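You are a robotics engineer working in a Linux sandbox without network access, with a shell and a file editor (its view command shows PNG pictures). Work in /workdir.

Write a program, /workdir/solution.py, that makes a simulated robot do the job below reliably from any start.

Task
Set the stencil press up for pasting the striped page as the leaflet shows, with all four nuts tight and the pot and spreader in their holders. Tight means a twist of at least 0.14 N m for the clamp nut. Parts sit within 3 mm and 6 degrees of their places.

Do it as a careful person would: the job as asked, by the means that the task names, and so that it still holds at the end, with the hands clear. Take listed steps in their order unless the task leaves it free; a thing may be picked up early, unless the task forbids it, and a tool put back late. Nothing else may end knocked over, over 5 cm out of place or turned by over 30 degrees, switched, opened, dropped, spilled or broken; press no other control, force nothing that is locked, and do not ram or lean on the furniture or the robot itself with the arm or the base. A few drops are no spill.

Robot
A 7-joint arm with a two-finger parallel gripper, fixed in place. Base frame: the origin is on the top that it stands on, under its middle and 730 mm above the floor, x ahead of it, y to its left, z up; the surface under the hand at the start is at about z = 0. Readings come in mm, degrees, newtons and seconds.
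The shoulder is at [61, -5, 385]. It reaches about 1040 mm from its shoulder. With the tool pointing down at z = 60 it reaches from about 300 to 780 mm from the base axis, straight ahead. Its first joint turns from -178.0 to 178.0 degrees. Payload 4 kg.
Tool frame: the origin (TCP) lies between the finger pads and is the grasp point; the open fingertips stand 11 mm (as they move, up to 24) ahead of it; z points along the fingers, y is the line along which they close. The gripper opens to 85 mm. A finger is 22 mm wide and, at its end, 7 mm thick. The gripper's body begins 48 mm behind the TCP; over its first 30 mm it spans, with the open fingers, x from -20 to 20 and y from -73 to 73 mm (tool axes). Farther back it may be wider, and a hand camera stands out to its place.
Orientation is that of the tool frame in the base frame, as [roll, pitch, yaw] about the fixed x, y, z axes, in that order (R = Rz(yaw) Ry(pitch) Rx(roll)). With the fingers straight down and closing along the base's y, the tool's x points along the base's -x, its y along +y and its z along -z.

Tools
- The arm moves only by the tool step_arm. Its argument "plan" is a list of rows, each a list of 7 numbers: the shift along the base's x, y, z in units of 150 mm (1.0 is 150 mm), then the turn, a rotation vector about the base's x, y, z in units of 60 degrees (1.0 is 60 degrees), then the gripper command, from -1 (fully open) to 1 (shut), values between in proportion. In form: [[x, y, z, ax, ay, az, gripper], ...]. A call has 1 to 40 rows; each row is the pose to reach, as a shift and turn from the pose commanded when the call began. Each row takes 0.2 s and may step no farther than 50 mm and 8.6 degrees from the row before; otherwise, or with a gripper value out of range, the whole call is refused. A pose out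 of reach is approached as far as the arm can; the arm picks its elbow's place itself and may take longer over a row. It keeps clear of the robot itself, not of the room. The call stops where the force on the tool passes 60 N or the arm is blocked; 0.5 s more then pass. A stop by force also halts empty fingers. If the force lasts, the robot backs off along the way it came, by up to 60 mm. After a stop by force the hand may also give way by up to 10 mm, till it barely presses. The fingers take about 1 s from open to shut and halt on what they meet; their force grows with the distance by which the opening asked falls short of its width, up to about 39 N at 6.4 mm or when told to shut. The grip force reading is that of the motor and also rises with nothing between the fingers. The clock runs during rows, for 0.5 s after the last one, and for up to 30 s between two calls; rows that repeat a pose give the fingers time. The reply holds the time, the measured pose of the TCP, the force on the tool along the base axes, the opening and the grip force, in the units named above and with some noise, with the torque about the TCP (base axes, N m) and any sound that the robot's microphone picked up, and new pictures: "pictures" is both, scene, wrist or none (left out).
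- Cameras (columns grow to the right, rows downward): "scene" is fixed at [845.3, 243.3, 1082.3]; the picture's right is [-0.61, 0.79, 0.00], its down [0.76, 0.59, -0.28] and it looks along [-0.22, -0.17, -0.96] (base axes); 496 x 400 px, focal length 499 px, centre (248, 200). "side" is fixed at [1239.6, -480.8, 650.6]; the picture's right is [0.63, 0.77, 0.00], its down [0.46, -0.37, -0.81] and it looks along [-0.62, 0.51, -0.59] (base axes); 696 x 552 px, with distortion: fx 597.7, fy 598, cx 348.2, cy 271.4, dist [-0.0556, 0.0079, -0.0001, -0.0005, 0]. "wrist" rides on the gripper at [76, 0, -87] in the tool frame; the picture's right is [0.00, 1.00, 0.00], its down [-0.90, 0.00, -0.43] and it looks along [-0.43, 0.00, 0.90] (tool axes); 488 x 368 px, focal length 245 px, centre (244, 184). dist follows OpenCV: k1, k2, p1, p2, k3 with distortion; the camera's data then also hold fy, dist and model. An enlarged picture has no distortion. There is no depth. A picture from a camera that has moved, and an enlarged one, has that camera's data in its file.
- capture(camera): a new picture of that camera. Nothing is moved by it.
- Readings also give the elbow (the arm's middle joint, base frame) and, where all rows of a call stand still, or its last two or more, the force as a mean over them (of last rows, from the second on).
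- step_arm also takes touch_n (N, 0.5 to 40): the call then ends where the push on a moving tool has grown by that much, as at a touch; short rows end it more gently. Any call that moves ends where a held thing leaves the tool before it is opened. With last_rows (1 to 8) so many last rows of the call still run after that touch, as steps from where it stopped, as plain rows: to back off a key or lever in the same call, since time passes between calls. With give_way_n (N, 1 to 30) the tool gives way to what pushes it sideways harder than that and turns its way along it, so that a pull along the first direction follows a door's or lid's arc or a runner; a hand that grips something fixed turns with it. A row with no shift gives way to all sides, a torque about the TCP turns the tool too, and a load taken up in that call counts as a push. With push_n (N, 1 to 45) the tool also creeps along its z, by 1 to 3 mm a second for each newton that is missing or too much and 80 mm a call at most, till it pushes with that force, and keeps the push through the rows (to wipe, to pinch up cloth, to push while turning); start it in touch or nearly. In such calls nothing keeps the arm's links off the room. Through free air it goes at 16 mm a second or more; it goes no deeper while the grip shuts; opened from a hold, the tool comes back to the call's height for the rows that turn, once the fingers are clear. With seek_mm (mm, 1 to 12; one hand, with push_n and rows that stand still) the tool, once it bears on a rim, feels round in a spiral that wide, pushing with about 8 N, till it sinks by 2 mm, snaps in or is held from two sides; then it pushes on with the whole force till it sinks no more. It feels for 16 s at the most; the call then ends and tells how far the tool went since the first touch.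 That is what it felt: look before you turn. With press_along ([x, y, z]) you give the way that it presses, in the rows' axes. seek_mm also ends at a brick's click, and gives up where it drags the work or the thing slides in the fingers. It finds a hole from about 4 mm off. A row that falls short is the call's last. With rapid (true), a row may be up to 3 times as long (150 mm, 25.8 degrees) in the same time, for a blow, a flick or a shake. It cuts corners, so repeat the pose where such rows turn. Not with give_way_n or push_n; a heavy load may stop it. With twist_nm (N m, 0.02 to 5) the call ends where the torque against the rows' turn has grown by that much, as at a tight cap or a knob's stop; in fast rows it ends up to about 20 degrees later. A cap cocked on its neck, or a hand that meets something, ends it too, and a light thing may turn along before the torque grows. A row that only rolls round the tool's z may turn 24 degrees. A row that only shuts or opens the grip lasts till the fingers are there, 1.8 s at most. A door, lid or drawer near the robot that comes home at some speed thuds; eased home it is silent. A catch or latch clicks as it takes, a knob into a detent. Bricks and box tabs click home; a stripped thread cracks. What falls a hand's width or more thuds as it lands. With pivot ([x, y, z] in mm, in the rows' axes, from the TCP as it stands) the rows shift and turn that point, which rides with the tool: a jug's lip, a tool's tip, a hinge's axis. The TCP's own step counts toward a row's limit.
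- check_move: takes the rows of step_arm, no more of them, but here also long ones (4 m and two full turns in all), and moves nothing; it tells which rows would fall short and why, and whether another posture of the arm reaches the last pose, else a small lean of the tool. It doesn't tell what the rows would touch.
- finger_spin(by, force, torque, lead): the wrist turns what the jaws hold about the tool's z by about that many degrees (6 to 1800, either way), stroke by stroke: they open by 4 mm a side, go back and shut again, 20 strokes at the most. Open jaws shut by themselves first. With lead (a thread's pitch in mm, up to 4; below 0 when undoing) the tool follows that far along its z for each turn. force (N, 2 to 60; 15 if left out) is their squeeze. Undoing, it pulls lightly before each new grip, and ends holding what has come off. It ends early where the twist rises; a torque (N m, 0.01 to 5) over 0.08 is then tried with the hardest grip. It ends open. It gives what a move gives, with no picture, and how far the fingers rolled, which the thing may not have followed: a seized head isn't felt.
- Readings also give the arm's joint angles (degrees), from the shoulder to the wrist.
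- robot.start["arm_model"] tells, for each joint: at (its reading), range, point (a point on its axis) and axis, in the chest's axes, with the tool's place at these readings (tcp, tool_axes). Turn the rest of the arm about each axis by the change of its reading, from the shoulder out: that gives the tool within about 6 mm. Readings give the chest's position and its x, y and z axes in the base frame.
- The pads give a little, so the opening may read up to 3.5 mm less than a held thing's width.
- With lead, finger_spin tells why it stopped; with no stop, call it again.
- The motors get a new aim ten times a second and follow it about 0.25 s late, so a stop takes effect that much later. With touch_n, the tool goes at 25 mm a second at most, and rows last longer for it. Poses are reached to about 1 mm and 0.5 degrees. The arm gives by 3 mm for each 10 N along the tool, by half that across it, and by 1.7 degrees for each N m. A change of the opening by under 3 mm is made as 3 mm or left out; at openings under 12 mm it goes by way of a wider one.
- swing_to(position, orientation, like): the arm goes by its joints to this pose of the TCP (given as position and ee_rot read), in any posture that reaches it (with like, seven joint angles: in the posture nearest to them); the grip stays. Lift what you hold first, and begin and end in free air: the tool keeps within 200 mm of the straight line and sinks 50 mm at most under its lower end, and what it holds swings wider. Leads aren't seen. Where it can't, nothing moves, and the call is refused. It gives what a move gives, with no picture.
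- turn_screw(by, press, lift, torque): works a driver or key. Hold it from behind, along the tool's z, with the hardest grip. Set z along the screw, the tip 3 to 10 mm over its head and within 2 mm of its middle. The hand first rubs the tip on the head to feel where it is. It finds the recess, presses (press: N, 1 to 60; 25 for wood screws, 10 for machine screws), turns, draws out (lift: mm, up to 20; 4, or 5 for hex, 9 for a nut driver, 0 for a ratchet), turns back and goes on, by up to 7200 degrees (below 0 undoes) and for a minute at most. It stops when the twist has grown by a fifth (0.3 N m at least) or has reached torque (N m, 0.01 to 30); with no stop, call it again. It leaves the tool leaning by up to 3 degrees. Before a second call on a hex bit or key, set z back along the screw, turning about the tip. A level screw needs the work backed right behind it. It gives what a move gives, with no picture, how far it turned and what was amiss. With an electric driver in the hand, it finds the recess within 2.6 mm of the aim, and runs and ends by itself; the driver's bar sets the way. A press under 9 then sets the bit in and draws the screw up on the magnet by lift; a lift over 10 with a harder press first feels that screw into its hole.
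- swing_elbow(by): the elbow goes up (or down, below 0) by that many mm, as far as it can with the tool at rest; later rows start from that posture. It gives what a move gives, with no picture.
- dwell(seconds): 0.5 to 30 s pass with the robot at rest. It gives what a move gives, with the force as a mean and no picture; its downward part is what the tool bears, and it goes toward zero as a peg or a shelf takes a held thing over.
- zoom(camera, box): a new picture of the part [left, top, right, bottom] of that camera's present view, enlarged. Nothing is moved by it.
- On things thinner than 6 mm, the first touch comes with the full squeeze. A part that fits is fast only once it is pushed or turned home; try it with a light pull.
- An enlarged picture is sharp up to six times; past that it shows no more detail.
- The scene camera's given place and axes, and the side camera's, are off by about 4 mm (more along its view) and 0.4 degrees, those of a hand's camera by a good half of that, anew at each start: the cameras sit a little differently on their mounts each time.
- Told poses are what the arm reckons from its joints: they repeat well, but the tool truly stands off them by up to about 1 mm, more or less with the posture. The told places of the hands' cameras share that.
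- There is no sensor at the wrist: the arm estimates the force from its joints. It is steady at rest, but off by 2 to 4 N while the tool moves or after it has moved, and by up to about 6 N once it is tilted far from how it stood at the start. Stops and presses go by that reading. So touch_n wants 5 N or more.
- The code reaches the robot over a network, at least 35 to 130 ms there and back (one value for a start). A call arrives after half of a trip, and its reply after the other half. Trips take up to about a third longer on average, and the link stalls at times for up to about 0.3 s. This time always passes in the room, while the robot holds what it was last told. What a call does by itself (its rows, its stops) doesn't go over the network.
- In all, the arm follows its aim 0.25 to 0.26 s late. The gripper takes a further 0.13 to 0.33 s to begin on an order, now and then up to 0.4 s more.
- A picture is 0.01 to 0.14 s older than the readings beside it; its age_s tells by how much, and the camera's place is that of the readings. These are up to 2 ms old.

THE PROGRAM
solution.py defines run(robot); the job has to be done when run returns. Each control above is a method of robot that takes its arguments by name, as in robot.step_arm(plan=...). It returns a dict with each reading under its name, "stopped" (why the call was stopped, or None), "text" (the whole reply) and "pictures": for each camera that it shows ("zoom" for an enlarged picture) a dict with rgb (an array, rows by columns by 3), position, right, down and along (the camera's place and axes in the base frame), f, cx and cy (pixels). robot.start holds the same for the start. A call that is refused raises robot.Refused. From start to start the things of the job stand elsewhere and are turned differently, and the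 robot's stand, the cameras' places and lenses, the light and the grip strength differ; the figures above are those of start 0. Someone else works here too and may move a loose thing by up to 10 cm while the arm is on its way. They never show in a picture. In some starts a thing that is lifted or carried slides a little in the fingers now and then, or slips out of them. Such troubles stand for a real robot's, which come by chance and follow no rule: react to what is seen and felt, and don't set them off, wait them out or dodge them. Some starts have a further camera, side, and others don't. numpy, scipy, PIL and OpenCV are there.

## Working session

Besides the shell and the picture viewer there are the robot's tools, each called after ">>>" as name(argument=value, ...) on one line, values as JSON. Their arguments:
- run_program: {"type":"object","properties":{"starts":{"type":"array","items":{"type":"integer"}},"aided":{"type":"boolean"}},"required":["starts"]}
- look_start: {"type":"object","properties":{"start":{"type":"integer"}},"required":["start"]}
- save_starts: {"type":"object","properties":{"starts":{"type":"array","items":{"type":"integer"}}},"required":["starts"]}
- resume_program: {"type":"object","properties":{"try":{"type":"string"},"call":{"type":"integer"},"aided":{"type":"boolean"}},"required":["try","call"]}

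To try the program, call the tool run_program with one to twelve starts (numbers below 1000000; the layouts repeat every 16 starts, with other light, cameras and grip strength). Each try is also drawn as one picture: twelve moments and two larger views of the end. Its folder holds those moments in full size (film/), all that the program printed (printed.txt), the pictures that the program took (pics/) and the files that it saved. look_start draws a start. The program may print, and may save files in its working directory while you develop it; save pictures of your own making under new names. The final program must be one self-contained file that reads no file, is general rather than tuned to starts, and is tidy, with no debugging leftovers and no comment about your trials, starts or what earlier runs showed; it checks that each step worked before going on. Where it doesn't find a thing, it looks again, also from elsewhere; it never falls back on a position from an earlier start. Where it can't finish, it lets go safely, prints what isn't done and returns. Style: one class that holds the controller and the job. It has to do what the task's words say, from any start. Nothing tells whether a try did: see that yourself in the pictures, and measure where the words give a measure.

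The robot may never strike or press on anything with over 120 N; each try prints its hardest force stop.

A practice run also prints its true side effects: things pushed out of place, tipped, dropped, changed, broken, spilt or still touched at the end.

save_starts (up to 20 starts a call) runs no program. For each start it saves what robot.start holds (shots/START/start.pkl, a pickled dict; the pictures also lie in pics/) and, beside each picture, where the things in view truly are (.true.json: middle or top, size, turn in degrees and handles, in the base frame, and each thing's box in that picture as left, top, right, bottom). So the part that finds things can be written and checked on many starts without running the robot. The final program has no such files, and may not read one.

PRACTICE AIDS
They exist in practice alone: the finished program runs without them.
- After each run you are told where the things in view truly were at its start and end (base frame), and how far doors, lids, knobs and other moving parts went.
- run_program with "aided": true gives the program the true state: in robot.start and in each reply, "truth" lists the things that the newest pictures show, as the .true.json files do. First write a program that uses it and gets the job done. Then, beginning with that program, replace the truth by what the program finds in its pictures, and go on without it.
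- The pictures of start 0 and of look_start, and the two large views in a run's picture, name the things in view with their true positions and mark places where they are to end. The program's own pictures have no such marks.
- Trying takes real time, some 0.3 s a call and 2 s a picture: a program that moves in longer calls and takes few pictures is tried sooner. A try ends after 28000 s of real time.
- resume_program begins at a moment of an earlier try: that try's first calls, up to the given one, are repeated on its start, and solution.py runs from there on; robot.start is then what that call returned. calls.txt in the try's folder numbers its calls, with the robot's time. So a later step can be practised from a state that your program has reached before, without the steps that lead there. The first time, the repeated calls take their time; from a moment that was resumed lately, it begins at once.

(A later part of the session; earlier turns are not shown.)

>>> run_program(starts=[57,50,48,59,56,51,58,60,54,53,55,61])

```text
start 57: the program ran to its end; ended at 1403 s after 495 calls; force stops 0; side effects: none; picture: runs/025_start57/film.png
truly, at the start (base frame, mm): mounted striped page middle [395.0, -204.0, 15.0], turned 45.0 degrees; framed leaf stencil middle [647.0, 258.0, 16.0], turned 45.0 degrees; red register pin middle [323.0, 32.0, 19.0], turned 121.0 degrees; clamp bar middle [176.0, -206.0, 14.0], turned -54.0 degrees; red register pin middle [699.0, 80.0, 19.0], turned 123.0 degrees; clamp bar middle [211.0, -63.0, 11.0], turned -34.0 degrees; sealed paste pot middle [753.0, 33.0, 30.0], turned 125.0 degrees; pink paste spreader middle [708.0, 172.0, 21.0], turned 135.0 degrees; clamp nut middle [339.0, -281.0, 14.0],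 turned -176.0 degrees; clamp nut middle [285.0, -231.0, 14.0], turned -137.0 degrees; clamp nut middle [238.0, -293.0, 8.0], turned -112.0 degrees; clamp nut middle [297.0, -322.0, 14.0], turned -154.0 degrees; press leaflet middle [360.0, 279.0, 133.0], turned 38.0 degrees; pink project board middle [520.0, 4.0, 10.0], turned 45.0 degrees; stencil press middle [534.0, -11.0, 28.0], turned 45.0 degrees; blue ribbon reel middle [721.0, 502.0, 9.0], turned 45.0 degrees
truly, at the end (base frame, mm): mounted striped page middle [508.0, -34.0, 26.0], turned 45.0 degrees; framed leaf stencil middle [522.0, -48.0, 29.0], turned 45.0 degrees; red register pin middle [424.0, -9.0, 23.0], turned 121.0 degrees; clamp bar middle [576.0, 6.0, 31.0], turned 45.0 degrees; red register pin middle [483.0, 50.0, 23.0], turned 135.0 degrees; clamp bar middle [467.0, -101.0, 31.0], turned -135.0 degrees; sealed paste pot middle [575.0, 86.0, 33.0], turned 168.0 degrees; pink paste spreader middle [641.0, 18.0, 63.0], turned 45.0 degrees; clamp nut middle [605.0, -24.0, 43.0], turned -167.0 degrees; clamp nut middle [438.0, -72.0, 43.0], turned -156.0 degrees; clamp nut middle [497.0, -131.0, 43.0], turned -137.0 degrees; clamp nut middle [546.0, 35.0, 43.0], turned -163.0 degrees; stencil press middle [534.0, -11.0, 28.0], turned 45.0 degrees; pink project board middle [520.0, 4.0, 10.0], turned 45.0 degrees; press leaflet middle [360.0, 279.0, 133.0], turned 38.0 degrees
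END t 1402.8 {'ANEW': 1, 'slipped': 0, 'leant': 0, 'REFUSED': 0, 'LANDED': 0, 'SWING STOP': 0, 'NOT ARR': 0, 'fell short': 0, 'MOVED': 0, 'gripped': 13, 'sought': 0, 'Stopped': 0, 'Not done': 0} real 1816 views 135 done 12

start 50: the program ran to its end; ended at 1457 s after 532 calls; force stops 0; side effects: none; picture: runs/025_start50/film.png
truly, at the start (base frame, mm): mounted striped page middle [395.0, -204.0, 15.0], turned 45.0 degrees; framed leaf stencil middle [647.0, 258.0, 16.0], turned 45.0 degrees; red register pin middle [515.0, 203.0, 19.0], turned -110.0 degrees; clamp bar middle [191.0, -246.0, 10.0], turned 45.0 degrees; red register pin middle [442.0, 79.0, 19.0], turned 137.0 degrees; clamp bar middle [262.0, -71.0, 14.0], turned 135.0 degrees; sealed paste pot middle [745.0, 76.0, 30.0], turned -21.0 degrees; pink paste spreader middle [708.0, 172.0, 21.0], turned 135.0 degrees; clamp nut middle [303.0, -99.0, 14.0], turned -113.0 degrees; clamp nut middle [306.0, -325.0, 14.0], turned 86.0 degrees; clamp nut middle [317.0, 16.0, 14.0], turned 151.0 degrees; clamp nut middle [198.0, -168.0, 14.0], turned -22.0 degrees; stencil press middle [534.0, -11.0, 28.0], turned 45.0 degrees
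truly, at the end (base frame, mm): mounted striped page middle [508.0, -34.0, 26.0], turned 45.0 degrees; framed leaf stencil middle [522.0, -48.0, 29.0], turned 45.0 degrees; red register pin middle [484.0, 50.0, 23.0], turned -106.0 degrees; clamp bar middle [576.0, 6.0, 31.0], turned 45.0 degrees; red register pin middle [424.0, -10.0, 23.0], turned 161.0 degrees; clamp bar middle [467.0, -101.0, 31.0], turned 45.0 degrees; sealed paste pot middle [574.0, 86.0, 33.0], turned 15.0 degrees; pink paste spreader middle [641.0, 19.0, 63.0], turned 45.0 degrees; clamp nut middle [605.0, -24.0, 43.0], turned -130.0 degrees; clamp nut middle [546.0, 35.0, 43.0], turned 89.0 degrees; clamp nut middle [438.0, -72.0, 43.0], turned 149.0 degrees; clamp nut middle [498.0, -131.0, 43.0], turned -24.0 degrees; stencil press middle [534.0, -11.0, 28.0], turned 45.0 degrees; pink project board middle [520.0, 4.0, 10.0], turned 45.0 degrees; press leaflet middle [288.0, 229.0, 133.0], turned 40.0 degrees
END t 1457.3 {'ANEW': 3, 'slipped': 2, 'leant': 0, 'REFUSED': 0, 'LANDED': 0, 'SWING STOP': 0, 'NOT ARR': 0, 'fell short': 0, 'MOVED': 0, 'gripped': 15, 'sought': 1, 'Stopped': 0, 'Not done': 0} real 1843 views 136 done 12

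start 48: the program ran to its end; ended at 1581 s after 586 calls; force stops 0; side effects: none; picture: runs/025_start48/film.png
truly, at the start (base frame, mm): mounted striped page middle [770.0, -99.0, 15.0], turned 135.0 degrees; framed leaf stencil middle [308.0, 152.0, 16.0], turned 135.0 degrees; red register pin middle [493.0, -125.0, 19.0], turned -107.0 degrees; clamp bar middle [675.0, -194.0, 14.0], turned -135.0 degrees; red register pin middle [542.0, -159.0, 19.0], turned -9.0 degrees; clamp bar middle [778.0, -318.0, 14.0], turned 127.0 degrees; sealed paste pot middle [496.0, 340.0, 27.0], turned 77.0 degrees; pink paste spreader middle [394.0, 213.0, 21.0], turned -135.0 degrees; clamp nut middle [713.0, -292.0, 14.0], turned 14.0 degrees; clamp nut middle [620.0, -207.0, 14.0], turned 15.0 degrees; clamp nut middle [789.0, -222.0, 14.0], turned 173.0 degrees; clamp nut middle [875.0, -197.0, 14.0], turned 92.0 degrees; stencil press middle [576.0, 39.0, 28.0], turned 135.0 degrees; pink project board middle [562.0, 25.0, 10.0], turned 135.0 degrees; red ribbon reel middle [127.0, 297.0, 9.0], turned 135.0 degrees
truly, at the end (base frame, mm): mounted striped page middle [601.0, 14.0, 26.0], turned 136.0 degrees; framed leaf stencil middle [614.0, 27.0, 29.0], turned 135.0 degrees; red register pin middle [576.0, -70.0, 23.0], turned 178.0 degrees; clamp bar middle [668.0, -26.0, 31.0], turned -45.0 degrees; red register pin middle [516.0, -11.0, 23.0], turned -69.0 degrees; clamp bar middle [560.0, 80.0, 31.0], turned 135.0 degrees; sealed paste pot middle [479.0, 80.0, 33.0], turned 60.0 degrees; pink paste spreader middle [547.0, 148.0, 63.0], turned 135.0 degrees; clamp nut middle [697.0, 4.0, 43.0], turned 9.0 degrees; clamp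 nut middle [638.0, -56.0, 43.0], turned 13.0 degrees; clamp nut middle [590.0, 111.0, 43.0], turned 163.0 degrees; clamp nut middle [531.0, 52.0, 43.0], turned 82.0 degrees; stencil press middle [576.0, 40.0, 28.0], turned 135.0 degrees; pink project board middle [562.0, 25.0, 10.0], turned 135.0 degrees; press leaflet middle [355.0, -225.0, 133.0], turned 128.0 degrees
END t 1581.3 {'ANEW': 1, 'slipped': 1, 'leant': 0, 'REFUSED': 0, 'LANDED': 0, 'SWING STOP': 1, 'NOT ARR': 1, 'fell short': 0, 'MOVED': 0, 'gripped': 16, 'sought': 0, 'Stopped': 0, 'Not done': 0} real 1914 views 164 done 12

start 59: the program ran to its end; ended at 1447 s after 529 calls; force stops 0; side effects: none; picture: runs/025_start59/film.png
truly, at the start (base frame, mm): mounted striped page middle [424.0, 135.0, 15.0], turned 90.0 degrees; framed leaf stencil middle [275.0, 640.0, 16.0], turned 90.0 degrees; red register pin middle [253.0, 441.0, 19.0], turned 137.0 degrees; clamp bar middle [290.0, 135.0, 14.0], turned 180.0 degrees; red register pin middle [359.0, 529.0, 19.0], turned -133.0 degrees; clamp bar middle [228.0, 57.0, 14.0], turned 163.0 degrees; sealed paste pot middle [515.0, 661.0, 30.0], turned -165.0 degrees; pink paste spreader middle [379.0, 622.0, 21.0], turned 180.0 degrees; clamp nut middle [288.0, -44.0, 10.0], turned -1.0 degrees; clamp nut middle [436.0, -7.0, 14.0], turned -120.0 degrees; clamp nut middle [212.0, 211.0, 14.0], turned 114.0 degrees; clamp nut middle [540.0, 96.0, 6.0], turned 2.0 degrees; press leaflet middle [45.0, 449.0, 133.0], turned 81.0 degrees; stencil press middle [385.0, 370.0, 28.0], turned 90.0 degrees; pink project board middle [365.0, 370.0, 10.0], turned 90.0 degrees
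truly, at the end (base frame, mm): mounted striped page middle [384.0, 334.0, 26.0], turned 90.0 degrees; framed leaf stencil middle [403.0, 334.0, 29.0], turned 90.0 degrees; red register pin middle [307.0, 293.0, 23.0], turned 121.0 degrees; clamp bar middle [403.0, 258.0, 31.0], turned 90.0 degrees; red register pin middle [307.0, 377.0, 23.0], turned -132.0 degrees; clamp bar middle [403.0, 410.0, 31.0], turned 90.0 degrees; sealed paste pot middle [344.0, 468.0, 33.0], turned -179.0 degrees; pink paste spreader middle [440.0, 466.0, 63.0], turned 90.0 degrees; clamp nut middle [445.0, 259.0, 43.0], turned 143.0 degrees; clamp nut middle [361.0, 411.0, 43.0], turned -120.0 degrees; clamp nut middle [361.0, 259.0, 43.0], turned 100.0 degrees; clamp nut middle [445.0, 411.0, 43.0], turned 8.0 degrees; stencil press middle [385.0, 370.0, 28.0], turned 90.0 degrees; pink project board middle [365.0, 370.0, 10.0], turned 90.0 degrees; press leaflet middle [45.0, 449.0, 133.0], turned 81.0 degrees
END t 1446.8 {'ANEW': 1, 'slipped': 1, 'leant': 0, 'REFUSED': 0, 'LANDED': 0, 'SWING STOP': 0, 'NOT ARR': 0, 'fell short': 0, 'MOVED': 0, 'gripped': 14, 'sought': 1, 'Stopped': 0, 'Not done': 0} real 1884 views 140 done 12

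start 56: the program ran to its end; ended at 1481 s after 518 calls; force stops 0; side effects: none; picture: runs/025_start56/film.png
truly, at the start (base frame, mm): mounted striped page middle [699.0, -99.0, 15.0], turned 135.0 degrees; framed leaf stencil middle [237.0, 152.0, 16.0], turned 135.0 degrees; red register pin middle [315.0, -9.0, 19.0], turned 121.0 degrees; clamp bar middle [683.0, -246.0, 14.0], turned -39.0 degrees; red register pin middle [527.0, -182.0, 19.0], turned 0.0 degrees; clamp bar middle [564.0, -291.0, 13.0], turned 129.0 degrees; sealed paste pot middle [433.0, 292.0, 30.0], turned 90.0 degrees; pink paste spreader middle [323.0, 213.0, 21.0], turned -135.0 degrees; clamp nut middle [848.0, -109.0, 14.0], turned 151.0 degrees; clamp nut middle [752.0, -299.0, 6.0], turned -47.0 degrees; clamp nut middle [634.0, -362.0, 6.0], turned 152.0 degrees; clamp nut middle [513.0, -254.0, 6.0], turned 61.0 degrees; stencil press middle [506.0, 39.0, 28.0], turned 135.0 degrees; pink project board middle [491.0, 25.0, 10.0], turned 135.0 degrees
truly, at the end (base frame, mm): mounted striped page middle [530.0, 14.0, 26.0], turned 135.0 degrees; framed leaf stencil middle [543.0, 28.0, 29.0], turned 135.0 degrees; red register pin middle [445.0, -11.0, 23.0], turned 110.0 degrees; clamp bar middle [597.0, -26.0, 31.0], turned -45.0 degrees; red register pin middle [505.0, -70.0, 23.0], turned 12.0 degrees; clamp bar middle [488.0, 80.0, 31.0], turned 135.0 degrees; sealed paste pot middle [408.0, 79.0, 33.0], turned 78.0 degrees; pink paste spreader middle [475.0, 147.0, 63.0], turned -45.0 degrees; clamp nut middle [626.0, 3.0, 43.0], turned 99.0 degrees; clamp nut middle [519.0, 111.0, 43.0], turned -60.0 degrees; clamp nut middle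 [567.0, -56.0, 43.0], turned -146.0 degrees; clamp nut middle [459.0, 51.0, 43.0], turned 53.0 degrees; stencil press middle [505.0, 39.0, 28.0], turned 135.0 degrees; pink project board middle [491.0, 25.0, 10.0], turned 135.0 degrees; press leaflet middle [271.0, -218.0, 133.0], turned 132.0 degrees
END t 1480.5 {'ANEW': 0, 'slipped': 0, 'leant': 0, 'REFUSED': 0, 'LANDED': 0, 'SWING STOP': 0, 'NOT ARR': 0, 'fell short': 0, 'MOVED': 0, 'gripped': 13, 'sought': 2, 'Stopped': 0, 'Not done': 0} real 1867 views 155 done 12

start 51: the program ran to its end; ended at 1365 s after 477 calls; force stops 0; side effects: none; picture: runs/025_start51/film.png
truly, at the start (base frame, mm): mounted striped page middle [524.0, 135.0, 15.0], turned 90.0 degrees; framed leaf stencil middle [375.0, 640.0, 16.0], turned 90.0 degrees; red register pin middle [483.0, 529.0, 19.0], turned 174.0 degrees; clamp bar middle [620.0, 4.0, 14.0], turned 155.0 degrees; red register pin middle [319.0, 124.0, 19.0], turned 1.0 degrees; clamp bar middle [297.0, 77.0, 13.0], turned 93.0 degrees; sealed paste pot middle [569.0, 699.0, 30.0], turned 148.0 degrees; pink paste spreader middle [479.0, 622.0, 21.0], turned 180.0 degrees; clamp nut middle [367.0, -12.0, 14.0], turned 167.0 degrees; clamp nut middle [516.0, 49.0, 14.0], turned 158.0 degrees; clamp nut middle [321.0, 182.0, 14.0], turned 118.0 degrees; clamp nut middle [427.0, 36.0, 14.0], turned 173.0 degrees; stencil press middle [485.0, 370.0, 28.0], turned 90.0 degrees; pink project board middle [465.0, 370.0, 10.0], turned 90.0 degrees
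truly, at the end (base frame, mm): mounted striped page middle [485.0, 334.0, 26.0], turned 90.0 degrees; framed leaf stencil middle [504.0, 334.0, 29.0], turned 90.0 degrees; red register pin middle [407.0, 292.0, 23.0], turned 175.0 degrees; clamp bar middle [504.0, 258.0, 31.0], turned 90.0 degrees; red register pin middle [407.0, 376.0, 23.0], turned 33.0 degrees; clamp bar middle [504.0, 410.0, 31.0], turned 90.0 degrees; sealed paste pot middle [446.0, 467.0, 33.0], turned 157.0 degrees; pink paste spreader middle [540.0, 467.0, 63.0], turned 90.0 degrees; clamp nut middle [545.0, 259.0, 43.0], turned 172.0 degrees; clamp nut middle [545.0, 411.0, 43.0], turned -180.0 degrees; clamp nut middle [461.0, 258.0, 43.0], turned 83.0 degrees; clamp nut middle [461.0, 410.0, 43.0], turned 162.0 degrees; stencil press middle [485.0, 369.0, 28.0], turned 90.0 degrees; pink project board middle [465.0, 370.0, 10.0], turned 90.0 degrees; press leaflet middle [157.0, 412.0, 133.0], turned 83.0 degrees
END t 1364.6 {'ANEW': 0, 'slipped': 0, 'leant': 0, 'REFUSED': 0, 'LANDED': 0, 'SWING STOP': 0, 'NOT ARR': 0, 'fell short': 0, 'MOVED': 0, 'gripped': 13, 'sought': 1, 'Stopped': 0, 'Not done': 0} real 1726 views 129 done 12

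start 58: the program ran to its end; ended at 1780 s after 795 calls; force stops 0; side effects: none; picture: runs/025_start58/film.png
truly, at the start (base frame, mm): mounted striped page middle [524.0, 135.0, 15.0], turned 90.0 degrees; framed leaf stencil middle [375.0, 640.0, 16.0], turned 90.0 degrees; red register pin middle [300.0, 248.0, 11.0], turned -141.0 degrees; clamp bar middle [353.0, -22.0, 14.0], turned -93.0 degrees; red register pin middle [354.0, 525.0, 19.0], turned -176.0 degrees; clamp bar middle [299.0, 97.0, 13.0], turned -96.0 degrees; sealed paste pot middle [574.0, 709.0, 30.0], turned 58.0 degrees; pink paste spreader middle [479.0, 622.0, 21.0], turned 180.0 degrees; clamp nut middle [486.0, -39.0, 9.0], turned 150.0 degrees; clamp nut middle [560.0, -44.0, 6.0], turned -145.0 degrees; clamp nut middle [425.0, 29.0, 14.0], turned 10.0 degrees; clamp nut middle [615.0, 33.0, 14.0], turned -33.0 degrees; shut purple tin middle [350.0, -130.0, 11.0], turned 102.0 degrees; shut orange tin middle [292.0, -192.0, 11.0], turned 70.0 degrees; shut green tin middle [243.0, -125.0, 11.0], turned 95.0 degrees
truly, at the end (base frame, mm): mounted striped page middle [483.0, 335.0, 26.0], turned 90.0 degrees; framed leaf stencil middle [503.0, 335.0, 29.0], turned 90.0 degrees; red register pin middle [407.0, 376.0, 23.0], turned 174.0 degrees; clamp bar middle [503.0, 411.0, 31.0], turned -90.0 degrees; red register pin middle [406.0, 293.0, 23.0], turned -168.0 degrees; clamp bar middle [503.0, 259.0, 31.0], turned -90.0 degrees; sealed paste pot middle [445.0, 467.0, 33.0], turned 87.0 degrees; pink paste spreader middle [539.0, 467.0, 63.0], turned 90.0 degrees; clamp nut middle [460.0, 411.0, 43.0], turned 111.0 degrees; clamp nut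 middle [544.0, 259.0, 43.0], turned -113.0 degrees; clamp nut middle [460.0, 259.0, 43.0], turned 20.0 degrees; clamp nut middle [544.0, 411.0, 43.0], turned -9.0 degrees; stencil press middle [484.0, 370.0, 28.0], turned 90.0 degrees; pink project board middle [465.0, 370.0, 10.0], turned 90.0 degrees; press leaflet middle [142.0, 420.0, 133.0], turned 82.0 degrees
END t 1780.0 {'ANEW': 5, 'slipped': 1, 'leant': 0, 'REFUSED': 0, 'LANDED': 0, 'SWING STOP': 1, 'NOT ARR': 3, 'fell short': 0, 'MOVED': 0, 'gripped': 15, 'sought': 0, 'Stopped': 0, 'Not done': 0} real 2013 views 302 done 12

start 60: the program ran to its end; ended at 1486 s after 545 calls; force stops 0; side effects: none; picture: runs/025_start60/film.png
truly, at the start (base frame, mm): mounted striped page middle [395.0, -204.0, 15.0], turned 45.0 degrees; framed leaf stencil middle [647.0, 258.0, 16.0], turned 45.0 degrees; red register pin middle [578.0, 166.0, 19.0], turned 91.0 degrees; clamp bar middle [301.0, -110.0, 14.0], turned 135.0 degrees; red register pin middle [356.0, 74.0, 11.0], turned -131.0 degrees; clamp bar middle [225.0, -64.0, 14.0], turned 66.0 degrees; sealed paste pot middle [780.0, 18.0, 27.0], turned -61.0 degrees; pink paste spreader middle [708.0, 172.0, 21.0], turned 135.0 degrees; clamp nut middle [357.0, -367.0, 14.0], turned -3.0 degrees; clamp nut middle [220.0, -176.0, 14.0], turned 12.0 degrees; clamp nut middle [201.0, -265.0, 6.0], turned -4.0 degrees; clamp nut middle [159.0, -116.0, 6.0], turned 23.0 degrees; stencil press middle [534.0, -11.0, 28.0], turned 45.0 degrees; pink project board middle [520.0, 4.0, 10.0], turned 45.0 degrees
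truly, at the end (base frame, mm): mounted striped page middle [508.0, -35.0, 26.0], turned 45.0 degrees; framed leaf stencil middle [522.0, -48.0, 29.0], turned 45.0 degrees; red register pin middle [484.0, 49.0, 23.0], turned 76.0 degrees; clamp bar middle [468.0, -102.0, 31.0], turned 44.0 degrees; red register pin middle [424.0, -10.0, 23.0], turned -121.0 degrees; clamp bar middle [576.0, 6.0, 31.0], turned 45.0 degrees; sealed paste pot middle [575.0, 86.0, 33.0], turned -108.0 degrees; pink paste spreader middle [641.0, 19.0, 63.0], turned 36.0 degrees; clamp nut middle [546.0, 35.0, 43.0], turned 7.0 degrees; clamp nut middle [438.0, -72.0, 43.0], turned 14.0 degrees; clamp nut middle [497.0, -132.0, 43.0], turned 33.0 degrees; clamp nut middle [605.0, -24.0, 43.0], turned 10.0 degrees; stencil press middle [534.0, -11.0, 28.0], turned 45.0 degrees; pink project board middle [520.0, 4.0, 10.0], turned 45.0 degrees; press leaflet middle [364.0, 258.0, 133.0], turned 45.0 degrees
END t 1486.2 {'ANEW': 1, 'slipped': 1, 'leant': 0, 'REFUSED': 0, 'LANDED': 0, 'SWING STOP': 1, 'NOT ARR': 43, 'fell short': 2, 'MOVED': 0, 'gripped': 14, 'sought': 0, 'Stopped': 1, 'Not done': 1} real 2058 views 152 done 11

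start 54: the program ran to its end; ended at 1715 s after 630 calls; force stops 0; side effects: none; picture: runs/025_start54/film.png
truly, at the start (base frame, mm): mounted striped page middle [664.0, -135.0, 15.0], turned 135.0 degrees; framed leaf stencil middle [201.0, 117.0, 16.0], turned 135.0 degrees; red register pin middle [356.0, -189.0, 11.0], turned -113.0 degrees; clamp bar middle [569.0, -230.0, 14.0], turned -135.0 degrees; red register pin middle [465.0, -215.0, 19.0], turned -143.0 degrees; clamp bar middle [724.0, -246.0, 14.0], turned -27.0 degrees; sealed paste pot middle [366.0, 276.0, 30.0], turned 164.0 degrees; pink paste spreader middle [288.0, 178.0, 21.0], turned -135.0 degrees; clamp nut middle [603.0, -358.0, 14.0], turned 94.0 degrees; clamp nut middle [860.0, -179.0, 8.0], turned 15.0 degrees; clamp nut middle [702.0, -351.0, 6.0], turned 169.0 degrees; clamp nut middle [589.0, -312.0, 14.0], turned 123.0 degrees; press leaflet middle [283.0, -265.0, 133.0], turned 137.0 degrees; stencil press middle [470.0, 4.0, 28.0], turned 135.0 degrees; pink project board middle [456.0, -10.0, 10.0], turned 135.0 degrees
truly, at the end (base frame, mm): mounted striped page middle [494.0, -21.0, 26.0], turned 135.0 degrees; framed leaf stencil middle [508.0, -9.0, 29.0], turned 135.0 degrees; red register pin middle [410.0, -46.0, 23.0], turned 86.0 degrees; clamp bar middle [561.0, -62.0, 31.0], turned -45.0 degrees; red register pin middle [469.0, -106.0, 23.0], turned -163.0 degrees; clamp bar middle [455.0, 45.0, 31.0], turned -45.0 degrees; sealed paste pot middle [374.0, 44.0, 33.0], turned 153.0 degrees; pink paste spreader middle [441.0, 111.0, 63.0], turned -45.0 degrees; clamp nut middle [484.0, 75.0, 43.0], turned 109.0 degrees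; clamp nut middle [424.0, 16.0, 43.0], turned -51.0 degrees; clamp nut middle [591.0, -32.0, 43.0], turned 165.0 degrees; clamp nut middle [532.0, -92.0, 43.0], turned 114.0 degrees; stencil press middle [470.0, 4.0, 28.0], turned 135.0 degrees; pink project board middle [456.0, -10.0, 10.0], turned 135.0 degrees; press leaflet middle [283.0, -265.0, 133.0], turned 137.0 degrees
END t 1715.4 {'ANEW': 3, 'slipped': 2, 'leant': 0, 'REFUSED': 0, 'LANDED': 0, 'SWING STOP': 1, 'NOT ARR': 1, 'fell short': 0, 'MOVED': 0, 'gripped': 18, 'sought': 2, 'Stopped': 0, 'Not done': 0} real 2077 views 176 done 12

start 53: the program ran to its end; ended at 1490 s after 524 calls; force stops 0; side effects: none; picture: runs/025_start53/film.png
truly, at the start (base frame, mm): mounted striped page middle [325.0, -275.0, 15.0], turned 45.0 degrees; framed leaf stencil middle [576.0, 187.0, 16.0], turned 45.0 degrees; red register pin middle [208.0, -92.0, 19.0], turned -153.0 degrees; clamp bar middle [81.0, -247.0, 14.0], turned 21.0 degrees; red register pin middle [644.0, 23.0, 19.0], turned 87.0 degrees; clamp bar middle [192.0, -175.0, 14.0], turned -169.0 degrees; sealed paste pot middle [766.0, 1.0, 27.0], turned 144.0 degrees; pink paste spreader middle [637.0, 101.0, 21.0], turned 135.0 degrees; clamp nut middle [398.0, -365.0, 6.0], turned -133.0 degrees; clamp nut middle [255.0, -373.0, 14.0], turned 82.0 degrees; clamp nut middle [205.0, -382.0, 14.0], turned 37.0 degrees; clamp nut middle [273.0, -469.0, 8.0], turned 143.0 degrees; shut purple tin middle [14.0, -339.0, 11.0], turned 57.0 degrees; shut orange tin middle [-71.0, -342.0, 11.0], turned 25.0 degrees; shut green tin middle [-58.0, -260.0, 11.0], turned 50.0 degrees
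truly, at the end (base frame, mm): mounted striped page middle [437.0, -105.0, 26.0], turned 45.0 degrees; framed leaf stencil middle [450.0, -119.0, 29.0], turned 45.0 degrees; red register pin middle [353.0, -80.0, 23.0], turned -135.0 degrees; clamp bar middle [503.0, -65.0, 31.0], turned 45.0 degrees; red register pin middle [412.0, -21.0, 23.0], turned 81.0 degrees; clamp bar middle [398.0, -173.0, 31.0], turned -135.0 degrees; sealed paste pot middle [503.0, 15.0, 33.0], turned 174.0 degrees; pink paste spreader middle [570.0, -51.0, 63.0], turned -135.0 degrees; clamp nut middle [367.0, -143.0, 43.0], turned -133.0 degrees; clamp nut middle [534.0, -95.0, 43.0], turned 102.0 degrees; clamp nut middle [475.0, -35.0, 43.0], turned 41.0 degrees; clamp nut middle [426.0, -202.0, 43.0], turned 124.0 degrees; stencil press middle [463.0, -81.0, 28.0], turned 45.0 degrees; pink project board middle [449.0, -67.0, 10.0], turned 45.0 degrees; press leaflet middle [294.0, 209.0, 133.0], turned 50.0 degrees
END t 1489.5 {'ANEW': 1, 'slipped': 0, 'leant': 0, 'REFUSED': 0, 'LANDED': 0, 'SWING STOP': 0, 'NOT ARR': 0, 'fell short': 0, 'MOVED': 0, 'gripped': 14, 'sought': 0, 'Stopped': 0, 'Not done': 0} real 1850 views 148 done 12

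start 55: the program ran to its end; ended at 1371 s after 465 calls; force stops 0; side effects: none; picture: runs/025_start55/film.png
truly, at the start (base frame, mm): mounted striped page middle [325.0, -275.0, 15.0], turned 45.0 degrees; framed leaf stencil middle [576.0, 187.0, 16.0], turned 45.0 degrees; red register pin middle [419.0, 87.0, 19.0], turned 77.0 degrees; clamp bar middle [255.0, -433.0, 14.0], turned -124.0 degrees; red register pin middle [395.0, 115.0, 11.0], turned -68.0 degrees; clamp bar middle [191.0, -141.0, 14.0], turned 135.0 degrees; sealed paste pot middle [712.0, 45.0, 30.0], turned 150.0 degrees; pink paste spreader middle [637.0, 101.0, 21.0], turned 135.0 degrees; clamp nut middle [168.0, -237.0, 14.0], turned 136.0 degrees; clamp nut middle [141.0, -284.0, 14.0], turned 162.0 degrees; clamp nut middle [281.0, -57.0, 14.0], turned -141.0 degrees; clamp nut middle [93.0, -247.0, 14.0], turned 14.0 degrees; stencil press middle [463.0, -81.0, 28.0], turned 45.0 degrees; pink project board middle [449.0, -67.0, 10.0], turned 45.0 degrees; press leaflet middle [281.0, 216.0, 133.0], turned 41.0 degrees
truly, at the end (base frame, mm): mounted striped page middle [438.0, -105.0, 26.0], turned 45.0 degrees; framed leaf stencil middle [452.0, -119.0, 29.0], turned 45.0 degrees; red register pin middle [354.0, -80.0, 23.0], turned 59.0 degrees; clamp bar middle [505.0, -66.0, 31.0], turned -135.0 degrees; red register pin middle [413.0, -21.0, 23.0], turned -102.0 degrees; clamp bar middle [398.0, -173.0, 31.0], turned 45.0 degrees; sealed paste pot middle [505.0, 16.0, 33.0], turned 145.0 degrees; pink paste spreader middle [571.0, -52.0, 63.0], turned -135.0 degrees; clamp nut middle [535.0, -95.0, 43.0], turned 142.0 degrees; clamp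 nut middle [476.0, -35.0, 43.0], turned -173.0 degrees; clamp nut middle [368.0, -142.0, 43.0], turned -166.0 degrees; clamp nut middle [427.0, -202.0, 43.0], turned 9.0 degrees; stencil press middle [463.0, -81.0, 28.0], turned 45.0 degrees; pink project board middle [449.0, -67.0, 10.0], turned 45.0 degrees; press leaflet middle [281.0, 216.0, 133.0], turned 41.0 degrees
END t 1371.0 {'ANEW': 0, 'slipped': 0, 'leant': 0, 'REFUSED': 0, 'LANDED': 0, 'SWING STOP': 0, 'NOT ARR': 0, 'fell short': 0, 'MOVED': 0, 'gripped': 13, 'sought': 1, 'Stopped': 0, 'Not done': 0} real 1953 views 124 done 12

start 61: the program ran to its end; ended at 1295 s after 449 calls; force stops 0; side effects: none; picture: runs/025_start61/film.png
truly, at the start (base frame, mm): mounted striped page middle [699.0, -99.0, 15.0], turned 135.0 degrees; framed leaf stencil middle [237.0, 152.0, 16.0], turned 135.0 degrees; red register pin middle [503.0, -148.0, 19.0], turned 92.0 degrees; clamp bar middle [605.0, -194.0, 14.0], turned -135.0 degrees; red register pin middle [345.0, -62.0, 11.0], turned 22.0 degrees; clamp bar middle [625.0, -348.0, 11.0], turned -143.0 degrees; sealed paste pot middle [363.0, 286.0, 30.0], turned -109.0 degrees; pink paste spreader middle [323.0, 213.0, 21.0], turned -135.0 degrees; clamp nut middle [685.0, -328.0, 14.0], turned 136.0 degrees; clamp nut middle [643.0, -283.0, 14.0], turned 21.0 degrees; clamp nut middle [473.0, -182.0, 14.0], turned -58.0 degrees; clamp nut middle [595.0, -237.0, 14.0], turned 137.0 degrees; stencil press middle [506.0, 39.0, 28.0], turned 135.0 degrees; pink project board middle [491.0, 25.0, 10.0], turned 135.0 degrees; press leaflet middle [293.0, -245.0, 133.0], turned 134.0 degrees
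truly, at the end (base frame, mm): mounted striped page middle [530.0, 14.0, 26.0], turned 135.0 degrees; framed leaf stencil middle [544.0, 27.0, 29.0], turned 135.0 degrees; red register pin middle [505.0, -70.0, 23.0], turned 64.0 degrees; clamp bar middle [597.0, -26.0, 31.0], turned -45.0 degrees; red register pin middle [445.0, -11.0, 23.0], turned 19.0 degrees; clamp bar middle [490.0, 81.0, 31.0], turned -44.0 degrees; sealed paste pot middle [408.0, 80.0, 33.0], turned -148.0 degrees; pink paste spreader middle [475.0, 147.0, 63.0], turned -45.0 degrees; clamp nut middle [626.0, 4.0, 43.0], turned 141.0 degrees; clamp nut middle [459.0, 51.0, 43.0], turned 26.0 degrees; clamp nut middle [567.0, -56.0, 43.0], turned -65.0 degrees; clamp nut middle [519.0, 111.0, 43.0], turned 149.0 degrees; stencil press middle [505.0, 40.0, 28.0], turned 135.0 degrees; pink project board middle [491.0, 25.0, 10.0], turned 135.0 degrees; press leaflet middle [293.0, -245.0, 133.0], turned 134.0 degrees
END t 1295.3 {'ANEW': 0, 'slipped': 0, 'leant': 0, 'REFUSED': 0, 'LANDED': 0, 'SWING STOP': 0, 'NOT ARR': 0, 'fell short': 0, 'MOVED': 0, 'gripped': 12, 'sought': 0, 'Stopped': 0, 'Not done': 0} real 1772 views 140 done 12
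```

```bash
cd /workdir; n=$(grep -n "^== spreader" runs/025_start60/log.txt | cut -d: -f1); tail -n +$n runs/025_start60/log.txt | grep -v "^    sight" | cut -c1-230 | head -90
```

```text
== spreader [ 97. -55.] t=1329.6
  checkpoint call 470
MOVE spreader t=1329.6 cost 15.2 stage True [340.  100.   13.5] z[-0.97  0.26 -0.  ] yaw -105.0 from tilt 5 post [  16.   75.   42.    3.   67. -149.] to tilt 5 post [25. 74. 45. -1. 56.  5.] grip [ 1.99 -0.   22.27]
  [130] spreader 0.81 [239.95   5.95  20.68] z[ 1. -0. -0.] yaw 90.0
MOVE spreader t=1340.4 cost 15.2 stage True [-260.   -80.    13.5] z[ 0.71  0.71 -0.  ] yaw 135.0 from tilt 5 post [  13.   68.   60.   -3.   48. -149.] to tilt 5 post [-39.  53. 107.  -4.  23. -52.] grip [ 1.99 -0.   21.92]
  [131] spreader 0.76 [242.54   5.53  20.68] z[ 1. -0. -0.] yaw 90.0
  gripped t=1352.8 F [-0.5, 0.2, 0.4] T [-0.1, 0.0, 0.11] op 12.0 gf 27.8 
  [132] spreader 0.50 [-259.06  -79.1    68.18] z[ 0.71  0.71 -0.  ] yaw 134.9 inhand d [-1.03 -0.12  1.23] [ 0.51 -0.08  0.07]
  put down t=1367.9 F [0.0, 2.1, 0.6] T [-0.35, 0.18, 0.08] op 12.0 gf 28.1 
  [133] spreader 0.81 [-261.07  -81.16   13.69] z[ 0.71  0.71 -0.  ] yaw 135.1
MOVE spreader t=1371.3 cost 9.5 stage False  from tilt 40 post [ -7.  61. 122.  40.  -8. -85.] to tilt 50 post [ 27.  64. 104.  47.  -6. 114.] grip [-2.47 -0.   26.38]
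  [134] spreader 0.83 [-263.01  -83.     12.47] z[0.7  0.71 0.1 ] yaw 135.1
MOVE spreader t=1382.8 cost 9.5 stage False  from tilt 34 post [-11.  58. 123.  34.  -8. -79.] to tilt 50 post [ 27.  64. 104.  47.  -6. 114.] grip [-2.47 -0.   26.38]
  [135] spreader 0.76 [-263.36  -83.52   13.69] z[ 0.7   0.71 -0.  ] yaw 135.2
  STOP fell short [0.1, 0.5, -0.7] [-245.81  -66.49   46.88] z[-0.4  -0.4  -0.82] yaw -135.1
  STOP fell short [-0.4, 1.0, -0.3] [-252.88  -73.27   35.48] z[-0.4  -0.4  -0.82] yaw -135.1
  gripped t=1395.5 F [-0.3, 0.9, -0.4] T [-0.41, 0.11, 0.16] op 12.0 gf 27.2 
  [136] press 0.83 d [ 0.26 -1.62  0.04] [-0.01  0.01 -0.11]
  [136] spreader 0.66 [ 96.98 -57.02 103.08] z[0.01 0.   1.  ] yaw -0.2 inhand d [-0.05 -0.11 -0.04] [ 0.4   0.   -0.16]
  [137] press 0.70 d [ 0.21 -1.71 -0.02] [ 0.03  0.   -0.21]
  [137] spreader 0.77 [ 98.1  -57.38  81.7 ] z[-0.   -0.01  1.  ] yaw -0.4 inhand d [ 0.23 -0.05  0.08] [0.12 0.02 0.11]
  lined up t=1415.9 F [1.3, 0.6, 0.0] T [-0.16, 0.31, -0.06] op 12.0 gf 27.7  off [-0.55 -0.43 28.47]
  STOP stopped in row 25: the force on the tool changed [0.7, 0.8, 1.0] [ 96.46 -33.51  66.98] z[ 0.01 -0.77 -0.64] yaw 89.8
  lowered t=1422.0 F [0.7, 0.8, 1.0] T [-0.18, 0.15, 0.13] op 12.0 gf 27.9 stopped in row 25: the force on the tool off [-0.65 -0.13  0.77]
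  NOT ARRIVED [ 28.4  58.8   0.5 106.6  95.   47.   18.3] want [ 2. 52.  0. 75. -0. 53. 43.] [ 97. -55. 147.] z[-0.  0. -1.] yaw -0.0
  NOT ARRIVED [ 28.4  58.8   0.5 106.6  95.   47.   18.3] want [ 2. 52.  0. 75. -0. 53. 43.] [ 97. -55. 147.] z[-0.  0. -1.] yaw -0.0
  [138] spreader 0.66 [ 97.74 -57.32  50.47] z[ 0.   -0.01  1.  ] yaw -2.8
MOVE spreader t=1425.2 cost 5.3 stage False  from tilt 40 post [ 21.  60.  99.  37.   4. 118.] to tilt 40 post [ 21.  59. 102.  36.   0. 120.] grip [ 1.29 -0.   19.62]
  NOT ARRIVED [ 28.4  58.8   0.5 106.6  95.   47.   18.3] want [ 22.  55.   0. 101.  79.  38.  39.] [ 98.85 -36.28 101.97] z[-0.03 -0.64 -0.77] yaw 87.3
  NOT ARRIVED [ 28.4  58.8   0.5 106.6  95.   47.   18.3] want [ 2. 52.  0. 75. -0. 53. 43.] [ 97. -55. 147.] z[-0.  0. -1.] yaw -0.0
  NOT ARRIVED [ 28.4  58.8   0.5 106.6  95.   47.   18.3] want [ 2. 52.  0. 75. -0. 53. 43.] [ 97. -55. 147.] z[-0.  0. -1.] yaw -0.0
  [139] spreader 0.62 [ 97.3  -58.14  50.45] z[0. 0. 1.] yaw -1.4
MOVE spreader t=1425.2 cost 6.5 stage False  from tilt 40 post [-16.  75.  51. -44.  65. -79.] to tilt 40 post [-16.  76.  50. -44.  66. -79.] grip [ 1.29  0.   19.62]
  NOT ARRIVED [ 28.4  58.8   0.5 106.6  95.   47.   18.3] want [-17.  73.   0.  51. -34.  82. -47.] [ 86.25 -76.17 101.89] z[ 0.33  0.55 -0.77] yaw -121.3
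  NOT ARRIVED [ 28.4  58.8   0.5 106.6  95.   47.   18.3] want [ 2. 52.  0. 75. -0. 53. 43.] [ 97. -55. 147.] z[-0.  0. -1.] yaw -0.0
  NOT ARRIVED [ 28.4  58.8   0.5 106.6  95.   47.   18.3] want [ 2. 52.  0. 75. -0. 53. 43.] [ 97. -55. 147.] z[-0.  0. -1.] yaw -0.0
  [140] spreader 0.67 [ 97.31 -58.02  50.57] z[ 0.   -0.02  1.  ] yaw -3.1
MOVE spreader t=1425.2 cost 7.3 stage False  from tilt 39 post [ 21.  59.  99.  36.   5. -62.] to tilt 40 post [ 21.  59. 102.  36.   0. -60.] grip [-1.29 -0.   19.62]
  NOT ARRIVED [ 28.4  58.8   0.5 106.6  95.   47.   18.3] want [  22.   55.    0.  101. -103.  -37.   41.] [ 98.52 -37.3  102.31] z[-0.04 -0.63 -0.78] yaw -92.9
  NOT ARRIVED [ 28.4  58.8   0.5 106.6  95.   47.   18.3] want [ 2. 52.  0. 75. -0. 53. 43.] [ 97. -55. 147.] z[-0.  0. -1.] yaw -0.0
  NOT ARRIVED [ 28.4  58.8   0.5 106.6  95.   47.   18.3] want [ 2. 52.  0. 75. -0. 53. 43.] [ 97. -55. 147.] z[-0.  0. -1.] yaw -0.0
  [141] spreader 0.61 [ 97.26 -57.77  50.21] z[0. 0. 1.] yaw -5.8
MOVE spreader t=1425.2 cost 8.5 stage False  from tilt 40 post [-17.  73.  57. -44.  59.  97.] to tilt 40 post [-16.  75.  51. -44.  65. 101.] grip [-5.29 -0.   16.62]
  NOT ARRIVED [ 28.4  58.8   0.5 106.6  95.   47.   18.3] want [-18.  70.   0.  56. -36.  77. 133.] [ 87.78 -70.92 101.87] z[ 0.37  0.52 -0.77] yaw 54.2
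  NOT ARRIVED [ 28.4  58.8   0.5 106.6  95.   47.   18.3] want [ 2. 52.  0. 75. -0. 53. 43.] [ 97. -55. 147.] z[-0.  0. -1.] yaw -0.0
  NOT ARRIVED [ 28.4  58.8   0.5 106.6  95.   47.   18.3] want [ 2. 52.  0. 75. -0. 53. 43.] [ 97. -55. 147.] z[-0.  0. -1.] yaw -0.0
  [142] spreader 0.70 [ 97.3  -58.29  50.48] z[ 0.   -0.01  1.  ] yaw -3.7
MOVE spreader t=1425.2 cost 11.9 stage False  from tilt 40 post [22. 67. 73. 43. 40. 94.] to tilt 40 post [23. 66. 78. 43. 35. 96.] grip [ 1.29  0.   19.62]
  NOT ARRIVED [ 28.4  58.8   0.5 106.6  95.   47.   18.3] want [23. 64.  0. 74. 45. 62. 49.] [109.17 -40.85 101.97] z[-0.36 -0.53 -0.77] yaw 56.6
  NOT ARRIVED [ 28.4  58.8   0.5 106.6  95.   47.   18.3] want [ 2. 52.  0. 75. -0. 53. 43.] [ 97. -55. 147.] z[-0.  0. -1.] yaw -0.0
  NOT ARRIVED [ 28.4  58.8   0.5 106.6  95.   47.   18.3] want [ 2. 52.  0. 75. -0. 53. 43.] [ 97. -55. 147.] z[-0.  0. -1.] yaw -0.0
  [143] spreader 0.59 [ 97.34 -58.51  50.31] z[0.   0.01 1.  ] yaw -3.8
MOVE spreader t=1425.2 cost 13.2 stage False  from tilt 41 post [ 12.  57. 115.  21. -27. -30.] to tilt 40 post [ 11.  57. 116.  17. -29. -24.] grip [-5.29 -0.   16.62]
  NOT ARRIVED [ 28.4  58.8   0.5 106.6  95.   47.   18.3] want [ 13.  52.   0. 118. -41. -32.  11.] [ 90.19 -43.58 101.76] z[ 0.28 -0.59 -0.76] yaw -63.6
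  NOT ARRIVED [ 28.4  58.8   0.5 106.6  95.   47.   18.3] want [ 2. 52.  0. 75. -0. 53. 43.] [ 97. -55. 147.] z[-0.  0. -1.] yaw -0.0
  NOT ARRIVED [ 28.4  58.8   0.5 106.6  95.   47.   18.3] want [ 2. 52.  0. 75. -0. 53. 43.] [ 97. -55. 147.] z[-0.  0. -1.] yaw -0.0
  [144] spreader 0.62 [ 97.26 -58.05  50.4 ] z[0.   0.01 1.  ] yaw -5.4
MOVE spreader t=1425.2 cost 14.5 stage False  from tilt 40 post [-17.  73.  56. -44.  60. -82.] to tilt 40 post [-16.  76.  50. -44.  66. -79.] grip [ 1.29  0.   19.62]
  NOT ARRIVED [ 28.4  58.8   0.5 106.6  95.   47.   18.3] want [-18.  70.   0.  56. -35.  77. -47.] [ 84.98 -75.18 101.9 ] z[ 0.37  0.52 -0.77] yaw -125.3
  NOT ARRIVED [ 28.4  58.8   0.5 106.6  95.   47.   18.3] want [ 2. 52.  0. 75. -0. 53. 43.] [ 97. -55. 147.] z[-0.  0. -1.] yaw -0.0
  NOT ARRIVED [ 28.4  58.8   0.5 106.6  95.   47.   18.3] want [ 2. 52.  0. 75. -0. 53. 43.] [ 97. -55. 147.] z[-0.  0. -1.] yaw -0.0
  [145] spreader 0.64 [ 97.34 -58.74  50.2 ] z[0.   0.02 1.  ] yaw -4.6
MOVE spreader t=1425.2 cost 15.1 stage False  from tilt 41 post [ 22.  68.  73.  44.  40. -87.] to tilt 40 post [ 22.  66.  78.  43.  35. -84.] grip [-5.29 -0.   17.62]
  NOT ARRIVED [ 28.4  58.8   0.5 106.6  95.   47.   18.3] want [  23.   64.    0.   74.   46.   62. -133.] [107.   -44.32 102.33] z[-0.37 -0.54 -0.76] yaw -125.1
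  NOT ARRIVED [ 28.4  58.8   0.5 106.6  95.   47.   18.3] want [ 2. 52.  0. 75. -0. 53. 43.] [ 97. -55. 147.] z[-0.  0. -1.] yaw -0.0
  NOT ARRIVED [ 28.4  58.8   0.5 106.6  95.   47.   18.3] want [ 2. 52.  0. 75. -0. 53. 43.] [ 97. -55. 147.] z[-0.  0. -1.] yaw -0.0
  [146] spreader 0.61 [ 97.32 -59.23  50.19] z[0.   0.02 1.  ] yaw -5.0
MOVE spreader t=1425.2 cost 16.4 stage False  from tilt 39 post [-17.  73.  57. -44.  60.  98.] to tilt 40 post [-16.  75.  51. -44.  65. 101.] grip [-5.29 -0.   17.62]
  NOT ARRIVED [ 28.4  58.8   0.5 106.6  95.   47.   18.3] want [-17.  70.   0.  56. -35.  77. 133.] [ 87.66 -72.63 102.81] z[ 0.37  0.51 -0.78] yaw 55.4
  NOT ARRIVED [ 28.4  58.8   0.5 106.6  95.   47.   18.3] want [ 2. 52.  0. 75. -0. 53. 43.] [ 97. -55. 147.] z[-0.  0. -1.] yaw -0.0
  NOT ARRIVED [ 28.4  58.8   0.5 106.6  95.   47.   18.3] want [ 2. 52.  0. 75. -0. 53. 43.] [ 97. -55. 147.] z[-0.  0. -1.] yaw -0.0
  [147] spreader 0.60 [ 97.32 -59.35  50.29] z[0.   0.03 1.  ] yaw -5.1
MOVE spreader t=1425.2 cost 19.2 stage False  from tilt 42 post [ 22.  61.  98.  39.   5. 116.] to tilt 40 post [ 21.  59. 101.  36.   0. 121.] grip [ 5.29 -0.   16.62]
  NOT ARRIVED [ 28.4  58.8   0.5 106.6  95.   47.   18.3] want [23. 56.  0. 99. 78. 40. 38.] [ 98.82 -42.42 101.47] z[-0.06 -0.66 -0.75] yaw 84.9
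  NOT ARRIVED [ 28.4  58.8   0.5 106.6  95.   47.   18.3] want [ 2. 52.  0. 75. -0. 53. 43.] [ 97. -55. 147.] z[-0.  0. -1.] yaw -0.0
  NOT ARRIVED [ 28.4  58.8   0.5 106.6  95.   47.   18.3] want [ 2. 52.  0. 75. -0. 53. 43.] [ 97. -55. 147.] z[-0.  0. -1.] yaw -0.0
  [148] spreader 0.63 [ 97.35 -59.45  50.35] z[0.   0.02 1.  ] yaw -4.5
MOVE spreader t=1425.2 cost 21.3 stage False  from tilt 41 post [ 13.  58. 115.  22. -27. -31.] to tilt 40 post [ 11.  57. 116.  17. -29. -24.] grip [-5.29 -0.   16.62]
  NOT ARRIVED [ 28.4  58.8   0.5 106.6  95.   47.   18.3] want [ 14.  52.   0. 118. -42. -33.  12.] [ 90.38 -44.1  101.62] z[ 0.28 -0.6  -0.75] yaw -63.9
  NOT ARRIVED [ 28.4  58.8   0.5 106.6  95.   47.   18.3] want [ 2. 52.  0. 75. -0. 53. 43.] [ 97. -55. 147.] z[-0.  0. -1.] yaw -0.0
  NOT ARRIVED [ 28.4  58.8   0.5 106.6  95.   47.   18.3] want [ 2. 52.  0. 75. -0. 53. 43.] [ 97. -55. 147.] z[-0.  0. -1.] yaw -0.0
  [149] spreader 0.63 [ 97.34 -59.22  50.38] z[0.   0.01 1.  ] yaw -4.4
MOVE spreader t=1425.2 cost 22.4 stage False  from tilt 39 post [-17.  74.  55. -44.  61. -81.] to tilt 40 post [-16.  76.  50. -44.  66. -79.] grip [ 1.29  0.   19.62]
  NOT ARRIVED [ 28.4  58.8   0.5 106.6  95.   47.   18.3] want [-18.  71.   0.  55. -35.  78. -47.] [ 85.35 -76.42 101.96] z[ 0.36  0.52 -0.77] yaw -124.1
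  NOT ARRIVED [ 28.4  58.8   0.5 106.6  95.   47.   18.3] want [ 2. 52.  0. 75. -0. 53. 43.] [ 97. -55. 147.] z[-0.  0. -1.] yaw -0.0
  NOT ARRIVED [ 28.4  58.8   0.5 106.6  95.   47.   18.3] want [ 2. 52.  0. 75. -0. 53. 43.] [ 97. -55. 147.] z[-0.  0. -1.] yaw -0.0
  [150] spreader 0.63 [ 97.31 -59.41  50.19] z[0.   0.02 1.  ] yaw -3.3
MOVE spreader t=1425.2 cost 23.7 stage False  from tilt 41 post [ 22.  67.  75.  45.  38. -86.] to tilt 40 post [-16.  75.  51. -44.  65. 101.] grip [-5.29 -0.   17.62]
  NOT ARRIVED [ 28.4  58.8   0.5 106.6  95.   47.   18.3] want [  23.   64.    0.   75.   48.   61. -133.] [106.63 -44.57 102.21] z[-0.35 -0.56 -0.75] yaw -123.9
  NOT ARRIVED [ 28.4  58.8   0.5 106.6  95.   47.   18.3] want [ 2. 52.  0. 75. -0. 53. 43.] [ 97. -55. 147.] z[-0.  0. -1.] yaw -0.0
```

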